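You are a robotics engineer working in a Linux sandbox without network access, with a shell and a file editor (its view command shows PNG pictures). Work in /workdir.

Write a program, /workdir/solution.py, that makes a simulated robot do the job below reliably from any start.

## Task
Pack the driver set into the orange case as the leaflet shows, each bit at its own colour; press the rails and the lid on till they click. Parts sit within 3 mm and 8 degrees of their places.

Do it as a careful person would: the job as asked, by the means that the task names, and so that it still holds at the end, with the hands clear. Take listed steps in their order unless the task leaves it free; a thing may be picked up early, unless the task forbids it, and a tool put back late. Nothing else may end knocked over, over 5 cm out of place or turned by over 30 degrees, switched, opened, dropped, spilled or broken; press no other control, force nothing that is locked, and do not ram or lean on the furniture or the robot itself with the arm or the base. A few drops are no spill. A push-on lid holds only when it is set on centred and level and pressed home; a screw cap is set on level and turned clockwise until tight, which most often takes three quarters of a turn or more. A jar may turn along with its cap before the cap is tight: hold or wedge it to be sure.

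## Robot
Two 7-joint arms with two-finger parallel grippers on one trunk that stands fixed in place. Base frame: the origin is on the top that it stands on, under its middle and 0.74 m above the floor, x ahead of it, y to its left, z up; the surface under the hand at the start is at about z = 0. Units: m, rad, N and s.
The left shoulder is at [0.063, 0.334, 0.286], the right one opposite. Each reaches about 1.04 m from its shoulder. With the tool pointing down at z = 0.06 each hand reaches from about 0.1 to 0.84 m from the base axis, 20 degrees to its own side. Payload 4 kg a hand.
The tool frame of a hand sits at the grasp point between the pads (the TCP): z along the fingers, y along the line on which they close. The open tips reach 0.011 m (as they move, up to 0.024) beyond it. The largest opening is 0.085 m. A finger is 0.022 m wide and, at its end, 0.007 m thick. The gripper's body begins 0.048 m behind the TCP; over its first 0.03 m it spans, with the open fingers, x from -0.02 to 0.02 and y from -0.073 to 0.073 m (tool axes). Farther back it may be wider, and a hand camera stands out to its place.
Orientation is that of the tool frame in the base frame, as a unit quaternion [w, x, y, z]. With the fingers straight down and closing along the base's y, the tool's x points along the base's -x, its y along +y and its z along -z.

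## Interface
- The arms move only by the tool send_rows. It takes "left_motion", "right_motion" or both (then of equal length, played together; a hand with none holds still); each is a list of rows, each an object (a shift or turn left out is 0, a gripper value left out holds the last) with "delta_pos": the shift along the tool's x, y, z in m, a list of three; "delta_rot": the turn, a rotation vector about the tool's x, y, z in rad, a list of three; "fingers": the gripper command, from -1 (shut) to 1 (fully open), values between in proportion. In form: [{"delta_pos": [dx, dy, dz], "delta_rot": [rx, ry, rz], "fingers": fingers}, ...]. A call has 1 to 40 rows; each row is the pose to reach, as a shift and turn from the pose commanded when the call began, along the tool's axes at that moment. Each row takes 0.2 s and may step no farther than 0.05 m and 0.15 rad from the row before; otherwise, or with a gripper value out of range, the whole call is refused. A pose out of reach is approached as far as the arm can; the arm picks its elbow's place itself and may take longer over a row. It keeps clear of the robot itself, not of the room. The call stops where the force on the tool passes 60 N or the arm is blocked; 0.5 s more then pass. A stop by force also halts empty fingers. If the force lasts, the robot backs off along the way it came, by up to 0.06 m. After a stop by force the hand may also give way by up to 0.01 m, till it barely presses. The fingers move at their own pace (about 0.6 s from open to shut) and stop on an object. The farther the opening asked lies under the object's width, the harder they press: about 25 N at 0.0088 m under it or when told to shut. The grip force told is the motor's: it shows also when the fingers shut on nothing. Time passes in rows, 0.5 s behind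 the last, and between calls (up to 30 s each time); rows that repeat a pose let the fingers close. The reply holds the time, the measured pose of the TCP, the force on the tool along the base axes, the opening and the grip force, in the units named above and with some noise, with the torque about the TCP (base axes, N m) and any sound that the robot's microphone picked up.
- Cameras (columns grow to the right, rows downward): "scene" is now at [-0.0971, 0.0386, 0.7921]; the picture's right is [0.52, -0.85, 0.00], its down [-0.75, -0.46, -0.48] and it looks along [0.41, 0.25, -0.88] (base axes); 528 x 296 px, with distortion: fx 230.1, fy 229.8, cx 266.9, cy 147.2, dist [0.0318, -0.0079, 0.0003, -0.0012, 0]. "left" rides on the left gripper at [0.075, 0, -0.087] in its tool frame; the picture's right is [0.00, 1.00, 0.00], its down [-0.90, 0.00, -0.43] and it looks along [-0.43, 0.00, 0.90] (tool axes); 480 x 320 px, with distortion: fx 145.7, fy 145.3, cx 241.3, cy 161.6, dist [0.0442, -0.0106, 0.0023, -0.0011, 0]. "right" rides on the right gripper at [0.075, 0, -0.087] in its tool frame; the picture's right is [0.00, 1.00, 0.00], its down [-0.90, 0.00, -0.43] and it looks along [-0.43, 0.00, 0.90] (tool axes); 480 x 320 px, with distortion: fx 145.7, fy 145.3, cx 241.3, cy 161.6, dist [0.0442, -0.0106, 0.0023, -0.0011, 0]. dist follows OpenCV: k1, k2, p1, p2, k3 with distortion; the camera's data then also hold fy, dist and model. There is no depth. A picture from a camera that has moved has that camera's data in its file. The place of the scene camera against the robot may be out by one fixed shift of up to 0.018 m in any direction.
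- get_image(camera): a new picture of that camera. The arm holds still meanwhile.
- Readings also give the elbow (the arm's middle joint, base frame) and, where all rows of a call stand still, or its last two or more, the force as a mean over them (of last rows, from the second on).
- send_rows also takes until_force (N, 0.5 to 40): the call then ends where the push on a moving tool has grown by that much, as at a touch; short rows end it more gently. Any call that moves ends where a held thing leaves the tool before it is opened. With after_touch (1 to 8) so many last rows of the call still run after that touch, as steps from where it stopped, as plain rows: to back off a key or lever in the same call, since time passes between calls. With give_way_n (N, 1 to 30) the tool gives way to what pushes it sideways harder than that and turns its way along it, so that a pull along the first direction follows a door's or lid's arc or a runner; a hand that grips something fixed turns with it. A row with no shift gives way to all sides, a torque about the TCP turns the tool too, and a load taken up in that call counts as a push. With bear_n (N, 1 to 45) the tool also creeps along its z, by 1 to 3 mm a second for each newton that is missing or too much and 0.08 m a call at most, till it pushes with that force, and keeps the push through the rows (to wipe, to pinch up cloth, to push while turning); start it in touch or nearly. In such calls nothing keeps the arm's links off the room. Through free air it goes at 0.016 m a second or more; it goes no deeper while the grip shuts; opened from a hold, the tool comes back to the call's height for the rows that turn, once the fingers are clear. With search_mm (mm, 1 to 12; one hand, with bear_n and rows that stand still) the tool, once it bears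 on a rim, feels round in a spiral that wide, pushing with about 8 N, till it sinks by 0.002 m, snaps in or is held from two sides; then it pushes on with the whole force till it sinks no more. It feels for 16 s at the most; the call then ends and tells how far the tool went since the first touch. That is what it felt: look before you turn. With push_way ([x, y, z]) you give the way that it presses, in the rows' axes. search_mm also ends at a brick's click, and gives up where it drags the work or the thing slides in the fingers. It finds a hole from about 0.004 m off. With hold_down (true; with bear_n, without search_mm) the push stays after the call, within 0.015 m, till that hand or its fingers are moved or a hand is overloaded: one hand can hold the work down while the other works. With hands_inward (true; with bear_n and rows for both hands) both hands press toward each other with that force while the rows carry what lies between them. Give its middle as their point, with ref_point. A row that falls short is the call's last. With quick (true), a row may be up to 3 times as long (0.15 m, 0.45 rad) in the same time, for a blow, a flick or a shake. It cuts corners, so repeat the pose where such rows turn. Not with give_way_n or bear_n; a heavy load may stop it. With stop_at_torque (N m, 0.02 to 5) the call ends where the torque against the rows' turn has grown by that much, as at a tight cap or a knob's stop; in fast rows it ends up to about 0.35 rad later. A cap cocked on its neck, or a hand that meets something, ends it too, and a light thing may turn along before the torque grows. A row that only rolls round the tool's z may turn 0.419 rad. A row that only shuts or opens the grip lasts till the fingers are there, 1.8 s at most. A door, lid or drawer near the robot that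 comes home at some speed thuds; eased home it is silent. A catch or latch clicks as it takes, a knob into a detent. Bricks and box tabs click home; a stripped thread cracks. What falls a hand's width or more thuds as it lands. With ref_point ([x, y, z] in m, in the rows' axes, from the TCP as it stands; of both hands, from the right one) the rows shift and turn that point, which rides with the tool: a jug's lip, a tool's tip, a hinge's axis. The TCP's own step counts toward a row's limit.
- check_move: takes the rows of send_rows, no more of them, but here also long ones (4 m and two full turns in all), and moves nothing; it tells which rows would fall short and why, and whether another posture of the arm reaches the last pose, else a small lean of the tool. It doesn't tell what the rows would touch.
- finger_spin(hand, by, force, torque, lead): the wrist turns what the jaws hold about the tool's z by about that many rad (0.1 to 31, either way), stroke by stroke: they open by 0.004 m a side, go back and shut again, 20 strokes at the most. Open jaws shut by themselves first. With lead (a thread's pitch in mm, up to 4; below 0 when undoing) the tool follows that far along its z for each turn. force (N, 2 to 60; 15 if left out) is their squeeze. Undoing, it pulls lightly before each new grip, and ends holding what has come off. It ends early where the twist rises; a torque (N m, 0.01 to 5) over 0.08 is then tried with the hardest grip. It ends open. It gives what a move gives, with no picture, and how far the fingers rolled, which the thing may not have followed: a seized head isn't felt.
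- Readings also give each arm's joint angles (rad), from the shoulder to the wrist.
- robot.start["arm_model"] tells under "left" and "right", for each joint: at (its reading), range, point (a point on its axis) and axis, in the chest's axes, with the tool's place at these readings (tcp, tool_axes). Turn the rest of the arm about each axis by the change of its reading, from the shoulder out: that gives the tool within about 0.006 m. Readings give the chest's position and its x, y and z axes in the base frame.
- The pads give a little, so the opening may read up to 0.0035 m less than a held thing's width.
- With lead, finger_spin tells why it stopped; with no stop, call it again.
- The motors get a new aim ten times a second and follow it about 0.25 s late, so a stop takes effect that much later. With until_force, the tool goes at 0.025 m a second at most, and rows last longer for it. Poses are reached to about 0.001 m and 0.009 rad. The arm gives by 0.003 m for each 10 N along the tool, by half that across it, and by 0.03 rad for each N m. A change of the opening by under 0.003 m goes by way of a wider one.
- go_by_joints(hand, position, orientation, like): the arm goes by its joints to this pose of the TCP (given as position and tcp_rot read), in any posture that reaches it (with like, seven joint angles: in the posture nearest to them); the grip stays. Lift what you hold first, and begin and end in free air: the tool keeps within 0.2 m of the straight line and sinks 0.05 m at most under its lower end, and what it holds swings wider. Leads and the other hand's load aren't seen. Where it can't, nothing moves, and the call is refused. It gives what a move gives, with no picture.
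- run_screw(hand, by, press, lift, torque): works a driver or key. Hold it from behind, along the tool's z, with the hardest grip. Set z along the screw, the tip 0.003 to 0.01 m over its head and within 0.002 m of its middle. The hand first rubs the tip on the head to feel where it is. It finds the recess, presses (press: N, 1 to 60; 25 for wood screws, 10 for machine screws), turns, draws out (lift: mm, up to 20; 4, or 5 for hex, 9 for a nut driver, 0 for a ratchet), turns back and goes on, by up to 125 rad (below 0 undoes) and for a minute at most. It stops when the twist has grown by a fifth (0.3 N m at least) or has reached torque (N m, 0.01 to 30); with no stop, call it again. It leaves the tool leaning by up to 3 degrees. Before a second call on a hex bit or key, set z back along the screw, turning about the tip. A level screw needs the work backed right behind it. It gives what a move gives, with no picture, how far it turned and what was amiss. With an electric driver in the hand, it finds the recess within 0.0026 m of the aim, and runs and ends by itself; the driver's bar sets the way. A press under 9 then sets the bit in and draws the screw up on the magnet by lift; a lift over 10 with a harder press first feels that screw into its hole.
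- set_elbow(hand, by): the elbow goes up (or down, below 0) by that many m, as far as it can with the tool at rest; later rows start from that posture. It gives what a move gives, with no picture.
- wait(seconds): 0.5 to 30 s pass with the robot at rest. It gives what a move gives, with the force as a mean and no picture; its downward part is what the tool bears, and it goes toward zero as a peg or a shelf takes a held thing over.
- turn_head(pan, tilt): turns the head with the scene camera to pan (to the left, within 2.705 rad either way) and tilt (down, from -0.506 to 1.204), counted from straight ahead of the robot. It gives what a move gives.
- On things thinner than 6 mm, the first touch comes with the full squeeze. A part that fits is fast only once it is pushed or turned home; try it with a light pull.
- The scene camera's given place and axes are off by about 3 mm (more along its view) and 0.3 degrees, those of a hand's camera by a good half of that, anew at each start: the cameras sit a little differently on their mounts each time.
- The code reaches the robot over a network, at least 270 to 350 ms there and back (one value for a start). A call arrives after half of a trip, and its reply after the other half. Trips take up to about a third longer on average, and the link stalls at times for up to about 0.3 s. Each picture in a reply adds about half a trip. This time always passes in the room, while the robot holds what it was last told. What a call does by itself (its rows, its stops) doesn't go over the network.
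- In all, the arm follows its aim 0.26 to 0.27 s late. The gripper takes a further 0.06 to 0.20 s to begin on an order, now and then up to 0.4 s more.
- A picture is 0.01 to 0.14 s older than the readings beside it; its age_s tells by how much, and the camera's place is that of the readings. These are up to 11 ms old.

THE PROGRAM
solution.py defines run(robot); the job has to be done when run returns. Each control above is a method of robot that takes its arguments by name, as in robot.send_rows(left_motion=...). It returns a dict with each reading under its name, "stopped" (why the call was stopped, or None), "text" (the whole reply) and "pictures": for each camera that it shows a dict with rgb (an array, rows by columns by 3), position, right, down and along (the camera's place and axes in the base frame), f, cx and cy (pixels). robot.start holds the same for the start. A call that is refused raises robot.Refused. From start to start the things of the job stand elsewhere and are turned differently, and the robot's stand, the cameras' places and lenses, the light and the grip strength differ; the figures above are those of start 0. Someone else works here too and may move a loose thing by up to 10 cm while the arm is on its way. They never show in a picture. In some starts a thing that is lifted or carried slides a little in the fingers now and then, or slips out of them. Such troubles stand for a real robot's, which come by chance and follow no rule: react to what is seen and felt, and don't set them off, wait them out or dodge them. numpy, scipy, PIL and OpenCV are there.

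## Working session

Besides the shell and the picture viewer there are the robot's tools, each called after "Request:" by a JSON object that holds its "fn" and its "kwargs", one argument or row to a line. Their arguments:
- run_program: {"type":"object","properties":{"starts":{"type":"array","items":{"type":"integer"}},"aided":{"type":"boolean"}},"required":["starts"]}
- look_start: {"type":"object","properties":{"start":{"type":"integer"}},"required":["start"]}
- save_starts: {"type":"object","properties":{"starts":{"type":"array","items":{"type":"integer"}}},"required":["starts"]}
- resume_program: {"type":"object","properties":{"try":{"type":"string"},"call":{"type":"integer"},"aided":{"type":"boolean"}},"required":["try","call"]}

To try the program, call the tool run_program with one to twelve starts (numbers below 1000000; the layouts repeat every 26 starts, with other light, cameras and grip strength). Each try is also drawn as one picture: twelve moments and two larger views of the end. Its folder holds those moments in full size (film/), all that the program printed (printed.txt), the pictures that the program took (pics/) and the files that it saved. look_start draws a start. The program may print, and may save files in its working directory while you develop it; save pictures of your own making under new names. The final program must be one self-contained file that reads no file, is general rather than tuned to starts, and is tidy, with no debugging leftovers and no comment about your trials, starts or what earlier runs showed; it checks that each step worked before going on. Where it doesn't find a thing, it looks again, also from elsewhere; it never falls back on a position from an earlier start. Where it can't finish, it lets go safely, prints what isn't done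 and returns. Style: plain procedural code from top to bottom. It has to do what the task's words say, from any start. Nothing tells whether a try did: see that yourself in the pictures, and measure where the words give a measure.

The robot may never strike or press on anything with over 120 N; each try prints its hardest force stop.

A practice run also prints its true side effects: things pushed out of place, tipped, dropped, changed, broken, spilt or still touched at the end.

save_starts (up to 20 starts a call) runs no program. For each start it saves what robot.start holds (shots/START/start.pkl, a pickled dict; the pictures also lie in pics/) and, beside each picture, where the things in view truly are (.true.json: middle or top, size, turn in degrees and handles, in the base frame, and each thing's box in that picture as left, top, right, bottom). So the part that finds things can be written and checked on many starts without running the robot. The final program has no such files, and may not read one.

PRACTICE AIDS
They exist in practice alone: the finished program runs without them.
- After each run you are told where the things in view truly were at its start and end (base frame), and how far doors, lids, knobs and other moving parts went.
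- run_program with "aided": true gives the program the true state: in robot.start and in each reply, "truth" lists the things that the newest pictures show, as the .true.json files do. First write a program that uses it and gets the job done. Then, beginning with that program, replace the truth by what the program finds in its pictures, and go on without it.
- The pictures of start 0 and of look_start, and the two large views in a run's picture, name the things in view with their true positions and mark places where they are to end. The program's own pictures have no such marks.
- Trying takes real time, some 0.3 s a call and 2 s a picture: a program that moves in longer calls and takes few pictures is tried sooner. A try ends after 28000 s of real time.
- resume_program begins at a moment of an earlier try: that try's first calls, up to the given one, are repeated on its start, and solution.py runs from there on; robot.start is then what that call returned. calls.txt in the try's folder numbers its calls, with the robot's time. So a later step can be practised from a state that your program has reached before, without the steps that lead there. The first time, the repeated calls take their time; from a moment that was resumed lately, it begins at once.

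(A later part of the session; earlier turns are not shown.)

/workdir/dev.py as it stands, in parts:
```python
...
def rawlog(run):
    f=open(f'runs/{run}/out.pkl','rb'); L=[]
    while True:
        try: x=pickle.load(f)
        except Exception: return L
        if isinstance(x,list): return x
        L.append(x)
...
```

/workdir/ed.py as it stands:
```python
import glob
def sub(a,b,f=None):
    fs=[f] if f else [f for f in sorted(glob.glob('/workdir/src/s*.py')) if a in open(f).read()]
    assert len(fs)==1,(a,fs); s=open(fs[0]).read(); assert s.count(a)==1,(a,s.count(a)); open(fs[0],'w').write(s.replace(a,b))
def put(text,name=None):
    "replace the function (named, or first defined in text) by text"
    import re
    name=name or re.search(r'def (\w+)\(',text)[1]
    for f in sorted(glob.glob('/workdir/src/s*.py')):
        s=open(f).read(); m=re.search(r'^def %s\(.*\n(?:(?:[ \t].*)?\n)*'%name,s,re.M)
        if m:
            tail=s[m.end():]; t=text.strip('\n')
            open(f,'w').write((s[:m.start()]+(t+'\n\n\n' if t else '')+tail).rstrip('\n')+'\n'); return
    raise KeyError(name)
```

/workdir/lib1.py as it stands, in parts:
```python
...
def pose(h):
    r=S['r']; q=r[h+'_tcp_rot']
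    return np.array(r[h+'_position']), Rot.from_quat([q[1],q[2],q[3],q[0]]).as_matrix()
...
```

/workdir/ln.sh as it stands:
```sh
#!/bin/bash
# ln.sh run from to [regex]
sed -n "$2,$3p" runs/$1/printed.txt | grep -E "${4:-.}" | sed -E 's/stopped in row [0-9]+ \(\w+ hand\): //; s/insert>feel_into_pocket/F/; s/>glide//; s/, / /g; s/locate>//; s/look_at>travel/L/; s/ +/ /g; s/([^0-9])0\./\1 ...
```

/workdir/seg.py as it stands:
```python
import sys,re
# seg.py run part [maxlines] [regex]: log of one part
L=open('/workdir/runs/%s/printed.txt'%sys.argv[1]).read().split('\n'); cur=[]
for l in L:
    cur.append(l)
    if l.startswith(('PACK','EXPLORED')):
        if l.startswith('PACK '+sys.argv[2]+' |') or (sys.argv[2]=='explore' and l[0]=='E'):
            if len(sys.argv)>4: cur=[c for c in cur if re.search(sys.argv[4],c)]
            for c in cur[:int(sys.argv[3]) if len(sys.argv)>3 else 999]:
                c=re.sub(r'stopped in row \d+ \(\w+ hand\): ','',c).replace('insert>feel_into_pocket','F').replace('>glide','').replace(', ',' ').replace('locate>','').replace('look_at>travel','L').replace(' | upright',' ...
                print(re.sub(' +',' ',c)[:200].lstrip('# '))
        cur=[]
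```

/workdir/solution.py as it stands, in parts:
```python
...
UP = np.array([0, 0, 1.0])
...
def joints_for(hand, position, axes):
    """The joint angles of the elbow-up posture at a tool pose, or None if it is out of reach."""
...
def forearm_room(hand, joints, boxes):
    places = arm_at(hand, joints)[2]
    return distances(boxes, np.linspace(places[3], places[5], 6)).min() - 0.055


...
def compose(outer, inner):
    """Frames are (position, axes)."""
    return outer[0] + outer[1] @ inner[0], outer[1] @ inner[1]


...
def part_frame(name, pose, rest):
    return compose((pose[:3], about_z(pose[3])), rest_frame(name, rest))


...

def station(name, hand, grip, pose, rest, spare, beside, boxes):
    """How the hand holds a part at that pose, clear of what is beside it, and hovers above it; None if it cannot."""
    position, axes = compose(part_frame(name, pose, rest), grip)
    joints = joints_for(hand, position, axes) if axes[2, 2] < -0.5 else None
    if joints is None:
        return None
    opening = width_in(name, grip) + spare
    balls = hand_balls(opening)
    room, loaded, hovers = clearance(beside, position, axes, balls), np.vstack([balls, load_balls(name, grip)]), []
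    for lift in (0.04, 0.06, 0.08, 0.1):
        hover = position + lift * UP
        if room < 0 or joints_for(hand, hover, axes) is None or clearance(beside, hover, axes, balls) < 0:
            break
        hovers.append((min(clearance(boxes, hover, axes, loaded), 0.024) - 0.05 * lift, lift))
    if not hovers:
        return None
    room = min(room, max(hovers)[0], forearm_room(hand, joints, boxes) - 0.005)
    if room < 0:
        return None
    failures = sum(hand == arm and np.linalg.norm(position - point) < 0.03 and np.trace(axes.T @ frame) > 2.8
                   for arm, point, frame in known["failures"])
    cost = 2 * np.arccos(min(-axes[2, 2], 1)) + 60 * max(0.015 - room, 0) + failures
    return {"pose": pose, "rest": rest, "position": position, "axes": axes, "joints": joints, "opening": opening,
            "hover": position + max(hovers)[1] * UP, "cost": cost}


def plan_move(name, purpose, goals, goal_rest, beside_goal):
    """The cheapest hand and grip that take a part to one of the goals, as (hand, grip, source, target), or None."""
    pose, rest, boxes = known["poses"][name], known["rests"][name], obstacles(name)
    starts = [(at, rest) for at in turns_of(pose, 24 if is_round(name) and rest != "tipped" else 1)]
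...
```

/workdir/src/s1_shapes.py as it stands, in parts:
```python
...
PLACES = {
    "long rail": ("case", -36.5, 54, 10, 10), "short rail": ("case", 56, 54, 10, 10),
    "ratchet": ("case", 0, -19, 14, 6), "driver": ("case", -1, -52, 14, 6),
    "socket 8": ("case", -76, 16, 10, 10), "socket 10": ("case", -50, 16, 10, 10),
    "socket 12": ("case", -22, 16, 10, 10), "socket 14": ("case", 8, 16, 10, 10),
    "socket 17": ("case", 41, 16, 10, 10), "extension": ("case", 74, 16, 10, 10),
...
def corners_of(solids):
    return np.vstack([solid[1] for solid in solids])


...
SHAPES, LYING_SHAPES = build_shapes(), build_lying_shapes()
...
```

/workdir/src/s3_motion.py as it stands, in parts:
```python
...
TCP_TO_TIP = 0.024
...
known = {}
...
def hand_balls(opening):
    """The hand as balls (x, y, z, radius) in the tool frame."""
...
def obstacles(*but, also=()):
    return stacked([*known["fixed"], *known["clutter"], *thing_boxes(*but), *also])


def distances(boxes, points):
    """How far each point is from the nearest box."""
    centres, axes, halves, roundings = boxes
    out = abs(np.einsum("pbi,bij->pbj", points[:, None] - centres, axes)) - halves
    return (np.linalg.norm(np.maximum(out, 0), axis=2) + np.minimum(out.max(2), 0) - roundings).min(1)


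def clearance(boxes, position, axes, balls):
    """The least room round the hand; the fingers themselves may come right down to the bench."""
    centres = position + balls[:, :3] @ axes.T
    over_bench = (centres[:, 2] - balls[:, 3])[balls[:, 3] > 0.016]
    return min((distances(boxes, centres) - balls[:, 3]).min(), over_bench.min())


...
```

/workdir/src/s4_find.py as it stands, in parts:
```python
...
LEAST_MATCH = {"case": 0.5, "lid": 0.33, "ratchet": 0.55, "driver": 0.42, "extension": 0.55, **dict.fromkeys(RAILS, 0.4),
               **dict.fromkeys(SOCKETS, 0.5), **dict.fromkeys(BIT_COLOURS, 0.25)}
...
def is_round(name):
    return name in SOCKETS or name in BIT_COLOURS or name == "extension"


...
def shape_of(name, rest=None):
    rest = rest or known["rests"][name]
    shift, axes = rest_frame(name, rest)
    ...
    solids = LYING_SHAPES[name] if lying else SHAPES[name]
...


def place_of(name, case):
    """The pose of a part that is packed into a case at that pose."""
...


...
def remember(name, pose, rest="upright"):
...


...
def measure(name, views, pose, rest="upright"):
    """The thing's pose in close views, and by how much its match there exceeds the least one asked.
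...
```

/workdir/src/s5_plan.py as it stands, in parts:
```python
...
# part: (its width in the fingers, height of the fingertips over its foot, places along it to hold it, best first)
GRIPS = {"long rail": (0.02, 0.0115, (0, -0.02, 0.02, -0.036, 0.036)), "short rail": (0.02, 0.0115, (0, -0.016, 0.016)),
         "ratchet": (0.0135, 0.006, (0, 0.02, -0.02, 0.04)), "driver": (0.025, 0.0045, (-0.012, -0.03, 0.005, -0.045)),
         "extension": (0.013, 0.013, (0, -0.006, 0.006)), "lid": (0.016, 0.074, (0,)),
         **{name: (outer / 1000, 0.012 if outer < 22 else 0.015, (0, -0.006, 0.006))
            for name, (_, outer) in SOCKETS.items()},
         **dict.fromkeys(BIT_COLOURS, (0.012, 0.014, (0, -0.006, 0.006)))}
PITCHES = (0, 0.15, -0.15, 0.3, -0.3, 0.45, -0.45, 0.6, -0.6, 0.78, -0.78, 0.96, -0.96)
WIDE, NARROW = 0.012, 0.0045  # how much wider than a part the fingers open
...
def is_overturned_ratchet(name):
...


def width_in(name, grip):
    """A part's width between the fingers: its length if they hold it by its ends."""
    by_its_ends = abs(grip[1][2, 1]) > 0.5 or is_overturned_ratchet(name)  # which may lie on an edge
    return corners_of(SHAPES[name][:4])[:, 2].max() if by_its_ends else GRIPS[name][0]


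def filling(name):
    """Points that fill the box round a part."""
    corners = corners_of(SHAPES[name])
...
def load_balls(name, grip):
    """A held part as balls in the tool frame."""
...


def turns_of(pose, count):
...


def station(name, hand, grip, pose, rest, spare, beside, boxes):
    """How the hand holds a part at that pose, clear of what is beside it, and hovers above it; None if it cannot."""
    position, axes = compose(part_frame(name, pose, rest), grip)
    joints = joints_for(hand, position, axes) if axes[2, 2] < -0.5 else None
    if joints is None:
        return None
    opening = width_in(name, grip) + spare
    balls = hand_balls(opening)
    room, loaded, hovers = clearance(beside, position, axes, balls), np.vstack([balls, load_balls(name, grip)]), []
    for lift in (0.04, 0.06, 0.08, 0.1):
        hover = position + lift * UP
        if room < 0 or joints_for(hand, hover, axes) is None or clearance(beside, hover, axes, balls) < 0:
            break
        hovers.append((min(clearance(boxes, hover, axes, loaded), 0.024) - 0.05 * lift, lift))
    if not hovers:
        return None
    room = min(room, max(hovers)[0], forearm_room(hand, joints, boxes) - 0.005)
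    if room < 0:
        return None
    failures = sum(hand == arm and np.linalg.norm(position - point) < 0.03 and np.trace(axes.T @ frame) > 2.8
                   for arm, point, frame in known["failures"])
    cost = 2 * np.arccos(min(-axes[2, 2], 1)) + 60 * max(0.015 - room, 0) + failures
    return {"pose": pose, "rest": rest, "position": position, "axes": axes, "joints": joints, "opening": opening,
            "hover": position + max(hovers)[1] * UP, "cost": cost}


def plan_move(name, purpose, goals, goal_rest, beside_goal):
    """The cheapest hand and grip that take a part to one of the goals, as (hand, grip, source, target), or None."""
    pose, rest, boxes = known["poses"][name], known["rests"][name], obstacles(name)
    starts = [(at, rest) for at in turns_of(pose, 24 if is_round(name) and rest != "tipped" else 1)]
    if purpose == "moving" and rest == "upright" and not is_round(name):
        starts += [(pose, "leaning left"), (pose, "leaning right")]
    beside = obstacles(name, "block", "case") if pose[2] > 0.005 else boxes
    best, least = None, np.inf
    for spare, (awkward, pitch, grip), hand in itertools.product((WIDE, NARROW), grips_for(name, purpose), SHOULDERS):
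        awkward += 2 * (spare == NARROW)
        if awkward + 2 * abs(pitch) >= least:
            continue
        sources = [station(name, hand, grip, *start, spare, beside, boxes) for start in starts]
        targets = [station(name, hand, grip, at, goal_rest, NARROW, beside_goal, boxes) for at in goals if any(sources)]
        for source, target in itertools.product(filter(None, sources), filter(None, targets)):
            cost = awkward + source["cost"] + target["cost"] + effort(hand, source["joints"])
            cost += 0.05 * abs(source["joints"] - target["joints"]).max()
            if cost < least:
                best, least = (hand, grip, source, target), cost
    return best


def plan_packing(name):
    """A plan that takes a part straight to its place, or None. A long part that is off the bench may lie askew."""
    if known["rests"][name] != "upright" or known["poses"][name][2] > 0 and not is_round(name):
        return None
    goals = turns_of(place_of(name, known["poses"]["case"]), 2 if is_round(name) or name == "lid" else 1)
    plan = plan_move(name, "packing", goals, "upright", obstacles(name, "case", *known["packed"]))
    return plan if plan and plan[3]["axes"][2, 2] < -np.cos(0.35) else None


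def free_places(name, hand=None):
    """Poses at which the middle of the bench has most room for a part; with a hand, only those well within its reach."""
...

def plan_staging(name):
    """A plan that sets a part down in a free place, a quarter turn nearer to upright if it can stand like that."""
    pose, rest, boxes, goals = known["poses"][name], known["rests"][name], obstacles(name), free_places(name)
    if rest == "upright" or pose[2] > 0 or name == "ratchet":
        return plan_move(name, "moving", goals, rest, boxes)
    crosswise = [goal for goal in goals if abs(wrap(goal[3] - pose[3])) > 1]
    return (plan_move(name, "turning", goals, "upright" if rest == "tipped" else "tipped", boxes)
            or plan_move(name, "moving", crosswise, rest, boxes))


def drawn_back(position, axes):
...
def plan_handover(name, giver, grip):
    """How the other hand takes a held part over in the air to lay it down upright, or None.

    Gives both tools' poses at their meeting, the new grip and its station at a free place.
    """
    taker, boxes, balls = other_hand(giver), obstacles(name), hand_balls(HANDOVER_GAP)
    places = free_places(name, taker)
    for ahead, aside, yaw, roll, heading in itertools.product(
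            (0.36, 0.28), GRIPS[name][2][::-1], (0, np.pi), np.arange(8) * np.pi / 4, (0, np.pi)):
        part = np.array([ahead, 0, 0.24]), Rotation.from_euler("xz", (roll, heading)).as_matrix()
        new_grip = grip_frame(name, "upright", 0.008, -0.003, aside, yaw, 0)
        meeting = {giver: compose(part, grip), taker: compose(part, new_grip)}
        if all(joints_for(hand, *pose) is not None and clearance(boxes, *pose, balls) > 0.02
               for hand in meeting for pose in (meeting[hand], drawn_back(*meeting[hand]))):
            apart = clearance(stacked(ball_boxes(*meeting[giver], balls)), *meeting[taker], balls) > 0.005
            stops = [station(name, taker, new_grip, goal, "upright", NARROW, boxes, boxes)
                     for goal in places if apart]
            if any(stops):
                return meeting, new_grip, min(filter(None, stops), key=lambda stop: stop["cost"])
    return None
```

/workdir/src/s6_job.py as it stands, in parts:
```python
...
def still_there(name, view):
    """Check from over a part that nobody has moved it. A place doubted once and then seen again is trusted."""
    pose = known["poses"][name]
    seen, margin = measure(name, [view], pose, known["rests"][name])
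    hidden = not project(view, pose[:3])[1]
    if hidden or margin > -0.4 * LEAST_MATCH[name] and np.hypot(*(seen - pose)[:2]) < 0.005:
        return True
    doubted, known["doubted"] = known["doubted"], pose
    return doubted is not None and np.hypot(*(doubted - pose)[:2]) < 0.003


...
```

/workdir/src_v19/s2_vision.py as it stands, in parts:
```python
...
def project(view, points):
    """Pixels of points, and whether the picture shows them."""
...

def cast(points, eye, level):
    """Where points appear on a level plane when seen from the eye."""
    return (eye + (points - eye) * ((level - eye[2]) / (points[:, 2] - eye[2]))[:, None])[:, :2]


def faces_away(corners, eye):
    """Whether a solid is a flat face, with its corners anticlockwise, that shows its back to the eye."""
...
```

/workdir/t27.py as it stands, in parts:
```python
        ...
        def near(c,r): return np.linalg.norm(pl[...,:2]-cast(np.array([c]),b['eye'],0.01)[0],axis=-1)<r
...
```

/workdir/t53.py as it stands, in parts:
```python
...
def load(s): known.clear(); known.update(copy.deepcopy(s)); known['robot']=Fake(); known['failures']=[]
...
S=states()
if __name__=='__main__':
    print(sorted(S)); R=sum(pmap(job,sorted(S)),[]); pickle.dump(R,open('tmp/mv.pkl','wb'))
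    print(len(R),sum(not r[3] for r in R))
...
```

```bash
cd /workdir && python - <<'E'
from ed import *
sub('''GRIPS = {"long rail": (0.02, 0.0115, (0, -0.02, 0.02, -0.036, 0.036)), "short rail": (0.02, 0.0115, (0, -0.016, 0.016)),
         "ratchet": (0.0135, 0.006, (0, 0.02, -0.02, 0.04)), "driver": (0.025, 0.0045, (-0.012, -0.03, 0.005, -0.045)),
''','''GRIPS = {"long rail": (0.02, 0.0115, (0, -0.02, 0.02, -0.036, 0.036, -0.046)),
         "short rail": (0.02, 0.0115, (0, -0.016, 0.016, -0.026, 0.024)),
         "ratchet": (0.0135, 0.006, (0, 0.02, -0.02, 0.04, 0.054, -0.05)),
         "driver": (0.025, 0.0045, (-0.012, -0.03, 0.005, -0.045)),
''')
put('''
def width_in(name, grip):
    """A part's width between the fingers: its length if they hold it by its ends."""
    if name == "ratchet" and (grip[0] + TCP_TO_TIP * grip[1][:, 2])[0] < -0.038:
        return RATCHET_HEAD
    by_its_ends = abs(grip[1][2, 1]) > 0.5 or is_overturned_ratchet(name)  # which may lie on an edge
    return corners_of(SHAPES[name][:4])[:, 2].max() if by_its_ends else GRIPS[name][0]
''')
sub('''PITCHES = (0,''','''RATCHET_HEAD = 0.0245  # its width
PITCHES = (0,''')
sub("GRIPS[name][2][::-1]","GRIPS[name][2][3::-1]")
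sub('''    balls = hand_balls(opening)
    room, loaded, hovers = clearance(beside, position, axes, balls), np.vstack([balls, load_balls(name, grip)]), []
''','''    balls, load = hand_balls(opening), load_balls(name, grip)
    loaded = np.vstack([balls, load[distances(beside, position + load[:, :3] @ axes.T) > 0.002]])
    room, hovers = clearance(beside, position, axes, balls), []
''')
put('''
def cast(points, eye, level):
    """Where points appear on a level plane when seen from the eye; those about as high as the eye are kept near."""
    shifts = (points - eye)[:, :2] * ((points[:, 2] - level) / np.maximum(eye[2] - points[:, 2], 0.001))[:, None]
    return points[:, :2] + np.clip(shifts, -0.12, 0.12)
''')
sub('''    seen, margin = measure(name, [view], pose, known["rests"][name])
    hidden = not project(view, pose[:3])[1]
    if hidden or margin > -0.4 * LEAST_MATCH[name] and np.hypot(*(seen - pose)[:2]) < 0.005:
        return True
''','''    if not project(view, pose[:3])[1] or view["eye"][2] < 1.5 * corners_of(shape_of(name))[:, 2].max():
        return True
    seen, margin = measure(name, [view], pose, known["rests"][name])
    if margin > -0.4 * LEAST_MATCH[name] and np.hypot(*(seen - pose)[:2]) < 0.005:
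        return True
''')
sub('''"""Check from over a part that nobody has moved it. A place doubted once and then seen again is trusted."""''',
'''"""Check, if the view shows it, that nobody has moved a part. A place doubted once and seen again is trusted."""''')
E
cat > t54.py <<'E'
from t53 import *
R=[r for r in pickle.load(open('tmp/mv.pkl','rb')) if not r[3]]+[(16,'ratchet',np.array([0.071,0.382,0,3.24]),0)]
for lay,name,p,_ in R:
    load(S[lay]); known['packed']=list(PLACES)[:list(PLACES).index(name)]; remember('case',known['poses']['case']); known['poses'][name]=p
    r=plan_packing(name) or plan_staging(name)
    print(lay,name,p.round(3).tolist(),r and (r[0],r[1][0]*1000,r[2]['rest'],r[2]['axes'][:,2],round(r[2]['cost'],2)))
E
export OMP_NUM_THREADS=1; time python t54.py
```

```text
0 socket 12 [0.725, 0.021, 0.0, 0.084] None
1 long rail [0.283, 0.476, 0.0, 1.367] None
4 ratchet [0.119, 0.05, 0.0, 0.116] ('left', array([ 0.,  0., 30.]), 'leaning right', array([-0.05,  0.39, -0.92]), np.float64(1.45))
8 ratchet [0.164, 0.356, 0.0, 0.768] ('right', array([ 0.,  0., 30.]), 'leaning right', array([-0.27,  0.28, -0.92]), np.float64(1.54))
14 long rail [0.119, 0.297, 0.0, 3.646] ('right', array([-48.39,   0.  ,  35.32]), 'upright', array([-0.13, -0.07, -0.99]), np.float64(1.02))
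16 short rail [0.685, -0.02, 0.0, 2.872] None
16 short rail [0.69, -0.006, 0.0, 2.872] None
24 ratchet [0.145, 0.376, 0.0, 1.17] ('right', array([ 0.,  0., 30.]), 'leaning right', array([-0.36,  0.15, -0.92]), np.float64(1.56))
16 ratchet [0.071, 0.382, 0.0, 3.24] ('left', array([-56.96,   0.  ,  28.41]), 'leaning right', array([-0.4 , -0.39, -0.83]), np.float64(1.82))
real	0m21.707s
user	0m21.470s
sys	0m0.087s
```

```bash
cd /workdir && python - <<'E'
from ed import *
sub('''def plan_move(name, purpose, goals, goal_rest, beside_goal):''','''def plan_move(name, pose, purpose, goals, goal_rest, beside_goal):''')
sub('''    pose, rest, boxes = known["poses"][name], known["rests"][name], obstacles(name)
    starts =''','''    rest, boxes = known["rests"][name], obstacles(name)
    starts =''')
put('''
def plan_packing(name):
    """A plan that takes a part straight to its place, or None. A long part that is off the bench may lie askew."""
    pose = known["poses"][name]
    if known["rests"][name] != "upright" or pose[2] > 0 and not is_round(name):
        return None
    goals = turns_of(place_of(name, known["poses"]["case"]), 2 if is_round(name) or name == "lid" else 1)
    plan = plan_move(name, pose, "packing", goals, "upright", obstacles(name, "case", *known["packed"]))
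    return plan if plan and plan[3]["axes"][2, 2] < -np.cos(0.35) else None
''')
put('''
def plan_staging(name):
    """A plan that sets a part down in a free place: a quarter turn nearer to upright, or where it can be turned."""
    pose, rest, boxes, goals = known["poses"][name], known["rests"][name], obstacles(name), free_places(name)
    if rest == "upright" or pose[2] > 0 or name == "ratchet":
        return plan_move(name, pose, "moving", goals, rest, boxes)
    turning = "turning", goals, "upright" if rest == "tipped" else "tipped", boxes
    return (plan_move(name, pose, *turning)
            or plan_move(name, pose, "moving", [goal for goal in goals if plan_move(name, goal, *turning)], rest, boxes))
''')
E
cat > t55.py <<'E'
from t53 import *
L=rawlog('022_start132')
for m in list(re.finditer(r'M pick>still_there \| short rail \| tipped pic (\d+)',open('runs/022_start132/printed.txt').read()))[:2]:
    load(L[int(m[1])]['state']); t=time.time(); r=plan_staging('short rail'); print(r[0],r[2]['pose'],r[3]['pose'],r[3]['rest'],time.time()-t)
    remember('short rail',r[3]['pose'],r[3]['rest']); r=plan_staging('short rail'); print(r[0],r[2]['pose'],r[3]['pose'],r[3]['rest'])
E
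export OMP_NUM_THREADS=1; time python t55.py; python seg.py 022_start144 extension 30 'PLAN.*pitch|DROP|slipped|examine.* 5 pic|PACK' | cut -c1-200
```

```text
left [ 0.24 -0.26  0.    0.02] [ 0.24 -0.26  0.    5.76] tipped 10.276992559432983
left [ 0.24 -0.26  0.    5.76] [ 0.24 -0.26  0.    0.52] upright
left [ 0.34 -0.26  0.    1.05] [ 0.24 -0.26  0.    1.57] tipped 10.25602912902832
right [ 0.24 -0.26  0.    1.57] [0.24 0.36 0.   5.76] upright
PLAN extension ('left' 'pitch' [-.0 -.0] 'cost' [.0 .0] 'lift' [.04 .06] array([ .2607 -.0253 . 4.7124]) array([.3792 .1622 .01 4.7354]) 'upright' 'upright')
M examine | extension | tipped 5 pic 117 margin .20 [ .2286 -.0335 . .1128] err .6 -.5 -.5 tilt 90
PLAN extension ('right' 'pitch' [.6 -.97] 'cost' [2.04 1.94] 'lift' [.04 .04] array([ .2286 -.0335 . .1128]) array([.34 . . 2.0944]) 'tipped' 'upright')
M examine | extension | tipped 5 pic 166 margin .24 [ .1987 .0202 . -.0917] err -.3 .2 -.5 tilt 90
PLAN extension ('left' 'pitch' [-.0 -.0] 'cost' [.0 .0] 'lift' [.04 .04] array([ .1987 .0202 . -.0917]) array([.34 . . 1.0472]) 'tipped' 'tipped')
M examine | extension | tipped 5 pic 172 margin .15 [ .3413 -.0009 . 1.0628] err -.7 .1 .5 tilt 90
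PLAN extension ('left' 'pitch' [.78 -.79] 'cost' [1.56 1.58] 'lift' [.04 .04] array([ .3413 -.0009 . 1.0628]) array([ .26 -.16 . .5236]) 'tipped' 'upright')
M examine | extension 5 pic 178 margin .18 [ .2593 -.16 . . ] err .3 .0 .0 tilt 0
PLAN extension ('left' 'pitch' [-.0 -.0] 'cost' [.0 .0] 'lift' [.04 .06] array([ .2593 -.16 . .7854]) array([.3792 .1622 .01 7.877 ]) 'upright' 'upright')
M examine | extension 5 pic 184 margin .20 [ .2593 -.1601 . . ] err .3 -.1 .0 tilt 0
PLAN extension ('left' 'pitch' [-.0 -.0] 'cost' [.0 .0] 'lift' [.04 .06] array([ .2593 -.1601 . 3.1416]) array([.3792 .1622 .01 4.7354]) 'upright' 'upright')
PACK extension | True .3 -.3 .0 yaw 0 tilt 0 clicks 2 t 1429.8 call 620
real	0m21.544s
user	0m21.427s
sys	0m0.092s
```

```bash
cd /workdir && f=runs/022_start144/printed.txt; for n in $(grep -n "PLAN extension (" $f | cut -d: -f1 | sed -n '1p;2p'); do W=150 ./ln.sh 022_start144 $((n+1)) $((n+15)) | grep -v "pic [0-9]*$"; echo; done; grep -h "still_there | extension | upright" runs/02*/printed.txt | awk '{printf "%s/%s ",$10,$12}'
```

```text
280 pick>travel l 709.0 [.2607 -.0255 .0779] [.0 -.8 1.8] .0 
281 pick l 710.2 [.2606 -.0255 .077] [.3 -1.0 .1] .0249 
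M pick>still_there | extension | upright pic 71 score .03 shift 1.6 err 7.3 .3 1.0 .0 tilt 12
283 inspect>L l 712.3 [.2606 -.0875 .1052] [.4 .6 .6] .0249 
M inspect | extension | upright pic 72 score .09 shift 4.3 err 29.0 5.5 2.0 .0 tilt 90
285 search_upright>survey>L l 715.4 [.3244 -.161 .1923] [-.5 .3 .4] .0249 
287 search_upright>survey>L l 718.0 [.1439 -.1602 .1922] [-.5 .4 .1] .0249 
289 search_upright>survey>L l 720.8 [.1709 .0122 .1918] [.2 -.4 .9] .0249 
291 search_upright>survey>L l 723.6 [.3508 .0119 .192] [-.2 .3 -1.0] .0249 

411 pick>travel r 984.9 [.2287 -.0336 .0673] [-.5 -.1 -.3] .0296 
412 pick r 986.6 [.2287 -.0336 .0673] [.6 .2 -.2] .0249 
M pick>still_there | extension | tipped pic 122 score .64 shift 1.9 err -1.3 -.7 2.0 .0 tilt 90
414 pick r 989.8 [.2291 -.0332 .0268] [-.2 .8 .0] .0249 
415 pick r 991.0 [.2287 -.0328 .0273] [-.4 .0 -.5] .0 
416 pick>let_go r 992.5 [.2287 -.0328 .0273] [-.3 .2 .5] .025 
417 pick>let_go r 994.3 [.228 -.0332 .0684] [-.3 -.8 .0] .025 
418 inspect>L r 999.6 [.175 -.0643 .1045] [-.7 -.1 .4] .025 
M inspect | extension | tipped pic 123 score .29 shift .0 err 29.6 -53.5 .0 .0 tilt 90
420 search_upright>survey>L r 1002.1 [.2659 -.1236 .1927] [-.2 .0 -.2] .025 
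422 search_upright>survey>L r 1005.0 [.1041 -.1501 .192] [-.1 -.1 .0] .025 

0.34/0.4 0.20/0.6 0.26/0.5 0.22/0.4 0.24/0.2 0.38/0.7 0.22/0.3 0.47/0.4 -0.25/1.1 0.02/3.5 0.44/0.3 0.54/0.5 0.09/0.5 0.06/0.6 0.11/1.4 0.15/1.1 0.32/0.4 0.24/0.1 0.29/0.2 0.19/0.3 0.22/1.0 0.27/0.8 0.03/1.6 0.31/0.5 -0.03/2.8 0.31/0.6 0.13/0.8 0.38/0.1 -0.15/0.9 -0.14/0.4 
```

```bash
cd /workdir && python - <<'E'
from ed import *
put('''
def station(name, hand, grip, pose, rest, spare, beside, boxes):
    """How the hand holds a part at that pose, clear of what is beside it, and hovers above it; None if it cannot."""
    position, axes = compose(part_frame(name, pose, rest), grip)
    joints = joints_for(hand, position, axes) if axes[2, 2] < -0.5 else None
    if joints is None:
        return None
    opening = width_in(name, grip) + spare
    balls, load = hand_balls(opening), load_balls(name, grip)
    points = position + load[:, :3] @ axes.T
    loaded = np.vstack([balls, load[distances(beside, points) > 0.002]])
    embraced = points[:, 2].max() - position[2] - TCP_TO_TIP * axes[2, 2]
    room, hovers = clearance(beside, position, axes, balls), []
    for lift in (0.04, 0.06, 0.08, 0.1):
        hover = position + lift * UP
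        if room < 0 or joints_for(hand, hover, axes) is None or clearance(beside, hover, axes, balls) < 0:
            break
        hovers.append((min(clearance(boxes, hover, axes, loaded), lift - embraced + 0.01, 0.024) - 0.05 * lift, lift))
    if not hovers:
        return None
    room = min(room, max(hovers)[0], forearm_room(hand, joints, boxes) - 0.005)
    if room < 0:
        return None
    failures = sum(hand == arm and np.linalg.norm(position - point) < 0.03 and np.trace(axes.T @ frame) > 2.8
                   for arm, point, frame in known["failures"])
    cost = 2 * np.arccos(min(-axes[2, 2], 1)) + 60 * max(0.015 - room, 0) + failures
    return {"pose": pose, "rest": rest, "position": position, "axes": axes, "joints": joints, "opening": opening,
            "hover": position + max(hovers)[1] * UP, "cost": cost}
''')
E
export OMP_NUM_THREADS=1; python t54.py | cut -c1-80; cat src/s*.py harness.py inject.py > solution.py; python -c "import solution"; for r in 133:extension "139:socket 12" 139:blue 149:lid 138:blue "139:long rail"; do echo "== $r"; python seg.py 022_start${r%%:*} "${r#*:}" 30 'PLAN.*pitch|DROP|slipped|PACK|REFUSED' | sed -E "s/array//g; s/'//g" | cut -c1-170; done
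```

```text
0 socket 12 [0.725, 0.021, 0.0, 0.084] None
1 long rail [0.283, 0.476, 0.0, 1.367] None
4 ratchet [0.119, 0.05, 0.0, 0.116] ('left', array([ 0.,  0., 30.]), 'leaning ri
8 ratchet [0.164, 0.356, 0.0, 0.768] ('right', array([ 0.,  0., 30.]), 'leaning 
14 long rail [0.119, 0.297, 0.0, 3.646] ('right', array([-48.39,   0.  ,  35.32]
16 short rail [0.685, -0.02, 0.0, 2.872] None
16 short rail [0.69, -0.006, 0.0, 2.872] None
24 ratchet [0.145, 0.376, 0.0, 1.17] ('right', array([ 0.,  0., 30.]), 'leaning 
16 ratchet [0.071, 0.382, 0.0, 3.24] ('left', array([-56.96,   0.  ,  28.41]), '
== 133:extension
PLAN extension (right pitch [-.0 -.0] cost [.0 .0] lift [.04 .06] ([ .3307 -.1442 . 2.0944]) ([.4116 .0964 .01 7.7348]) upright upright)
PLAN extension (right pitch [-.0 -.0] cost [.0 .0] lift [.04 .06] ([ .3307 -.144 . 2.0944]) ([.4116 .0964 .01 7.7348]) upright upright)
DROP extension share .93 at [.4067 .0805 .0967]
The extension has slipped out of the fingers.
PLAN extension (right pitch [.6 -.97] cost [1.71 1.96] lift [.06 .04] ([.3805 .0475 . 4.7664]) ([.24 .08 . 5.7596]) tipped upright)
PLAN extension (right pitch [-.0 -.0] cost [.0 .0] lift [.04 .06] ([.2404 .08 . 1.5708]) ([.4116 .0964 .01 7.7348]) upright upright)
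PLAN extension (right pitch [-.0 -.0] cost [.0 .0] lift [.04 .06] ([.2407 .08 . 2.3562]) ([.4116 .0964 .01 7.7348]) upright upright)
PACK extension | True -.4 .1 .0 yaw 0 tilt 0 clicks 2 t 1294.7 call 511
== 139:socket 12
PLAN socket 12 (left pitch [-.0 -.0] cost [.0 .0] lift [.04 .06] ([.2572 .0646 . 2.5308]) ([.4043 .3903 .0099 4.6935]) upright upright)
The socket 12 has slipped out of the fingers.
PLAN socket 12 (left pitch [-.0 -.0] cost [.0 .0] lift [.04 .04] ([.2816 .1526 . 5.6147]) ([ .26 -.06 . 4.1888]) tipped tipped)
PLAN socket 12 (left pitch [.6 -.97] cost [1.34 1.94] lift [.04 .04] ([ .26 -.0604 . 4.2274]) ([.48 .08 . 1.5708]) tipped upright)
PLAN socket 12 (left pitch [-.0 -.0] cost [.0 .0] lift [.04 .06] ([.4803 .08 . 1.5708]) ([.4043 .3903 .0099 7.8351]) upright upright)
PACK socket 12 | True -.3 -.4 .0 yaw 0 tilt 0 clicks 2 t 1427.9 call 541
== 139:blue
PLAN blue (left pitch [-.0 -.0] cost [.1 .0] lift [.08 .08] ([.3672 .0718 .008 1.5 ]) ([.4419 .3644 .0199 7.8373]) upright upright)
The blue has slipped out of the fingers.
PLAN blue (left pitch [.6 -.97] cost [2.0 1.94] lift [.06 .04] ([.4496 .2429 . 4.0944]) ([ .44 -.1 . 3.1416]) tipped upright)
carry>travel REFUSED go_by_joints it found no way there; nothing moved [ .418 -.1 .068]
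carry>travel REFUSED go_by_joints it found no way there; nothing moved [ .418 -.1 .108]
PLAN blue (left pitch [-.0 -.0] cost [.0 .0] lift [.04 .08] ([ .4406 -.0997 .0044 6.0214]) ([.4419 .3644 .0199 7.8373]) upright upright)
PACK blue | True .6 .1 .0 yaw 0 tilt 0 clicks 2 t 2138.8 call 818
== 149:lid
PLAN lid (left pitch [-.0 -.0] cost [.0 .0] lift [.04 .1] ([.3126 .4213 . .8501]) ([.3647 .1504 .01 4.7127]) upright upright)
DROP lid share .03 at [.3135 .4134 .1373]
The lid has slipped out of the fingers.
PLAN lid (left pitch [-.0 -.0] cost [.0 .0] lift [.04 .1] ([.313 .4181 . 3.9891]) ([.3647 .1504 .01 7.8543]) upright upright)
PLAN lid (left pitch [.15 .15] cost [.3 .3] lift [.06 .1] ([.2751 .3548 . .8492]) ([.3647 .1504 .01 4.7127]) upright upright)
PACK lid | True -205.0 -9.0 -1.0 yaw -41 tilt 0 clicks 3 t 1141.1 call 499
== 138:blue
PLAN blue (right pitch [-.0 -.0] cost [.22 .0] lift [.08 .08] ([ .4068 -.1448 .008 1.4 ]) ([.438 .163 .02 7.8448]) upright upright)
DROP blue share .39 at [ .4195 -.0232 .1254]
The blue has slipped out of the fingers.
PLAN blue (right pitch [.78 -.79] cost [1.56 1.58] lift [.04 .04] ([ .2805 -.0757 . 4.0854]) ([.24 .1 . . ]) tipped upright)
PLAN blue (right pitch [-.0 -.0] cost [.0 .0] lift [.04 .08] ([.2407 .0997 . 1.8326]) ([.438 .163 .02 7.8448]) upright upright)
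PACK blue | True 1.5 1.0 .0 yaw 0 tilt 0 clicks 2 t 1334.9 call 553
== 139:long rail
PLAN long rail (left pitch [-.0 -.0] cost [.8 .0] lift [.04 .04] ([.1385 .4886 . 2.6243]) ([.48 .08 . . ]) leaning right upright)
PLAN long rail (left pitch [-.0 -.0] cost [.8 .0] lift [.04 .04] ([.1938 .4299 . 2.6239]) ([.48 .08 . . ]) leaning right upright)
PLAN long rail (left pitch [-.0 -.0] cost [.0 .0] lift [.04 .04] ([ .4794 .0784 . -.0009]) ([.4424 .4039 .0099 4.6933]) upright upright)
PACK long rail | True .5 .4 .0 yaw 0 tilt 0 clicks 1 t 462.9 call 164
```

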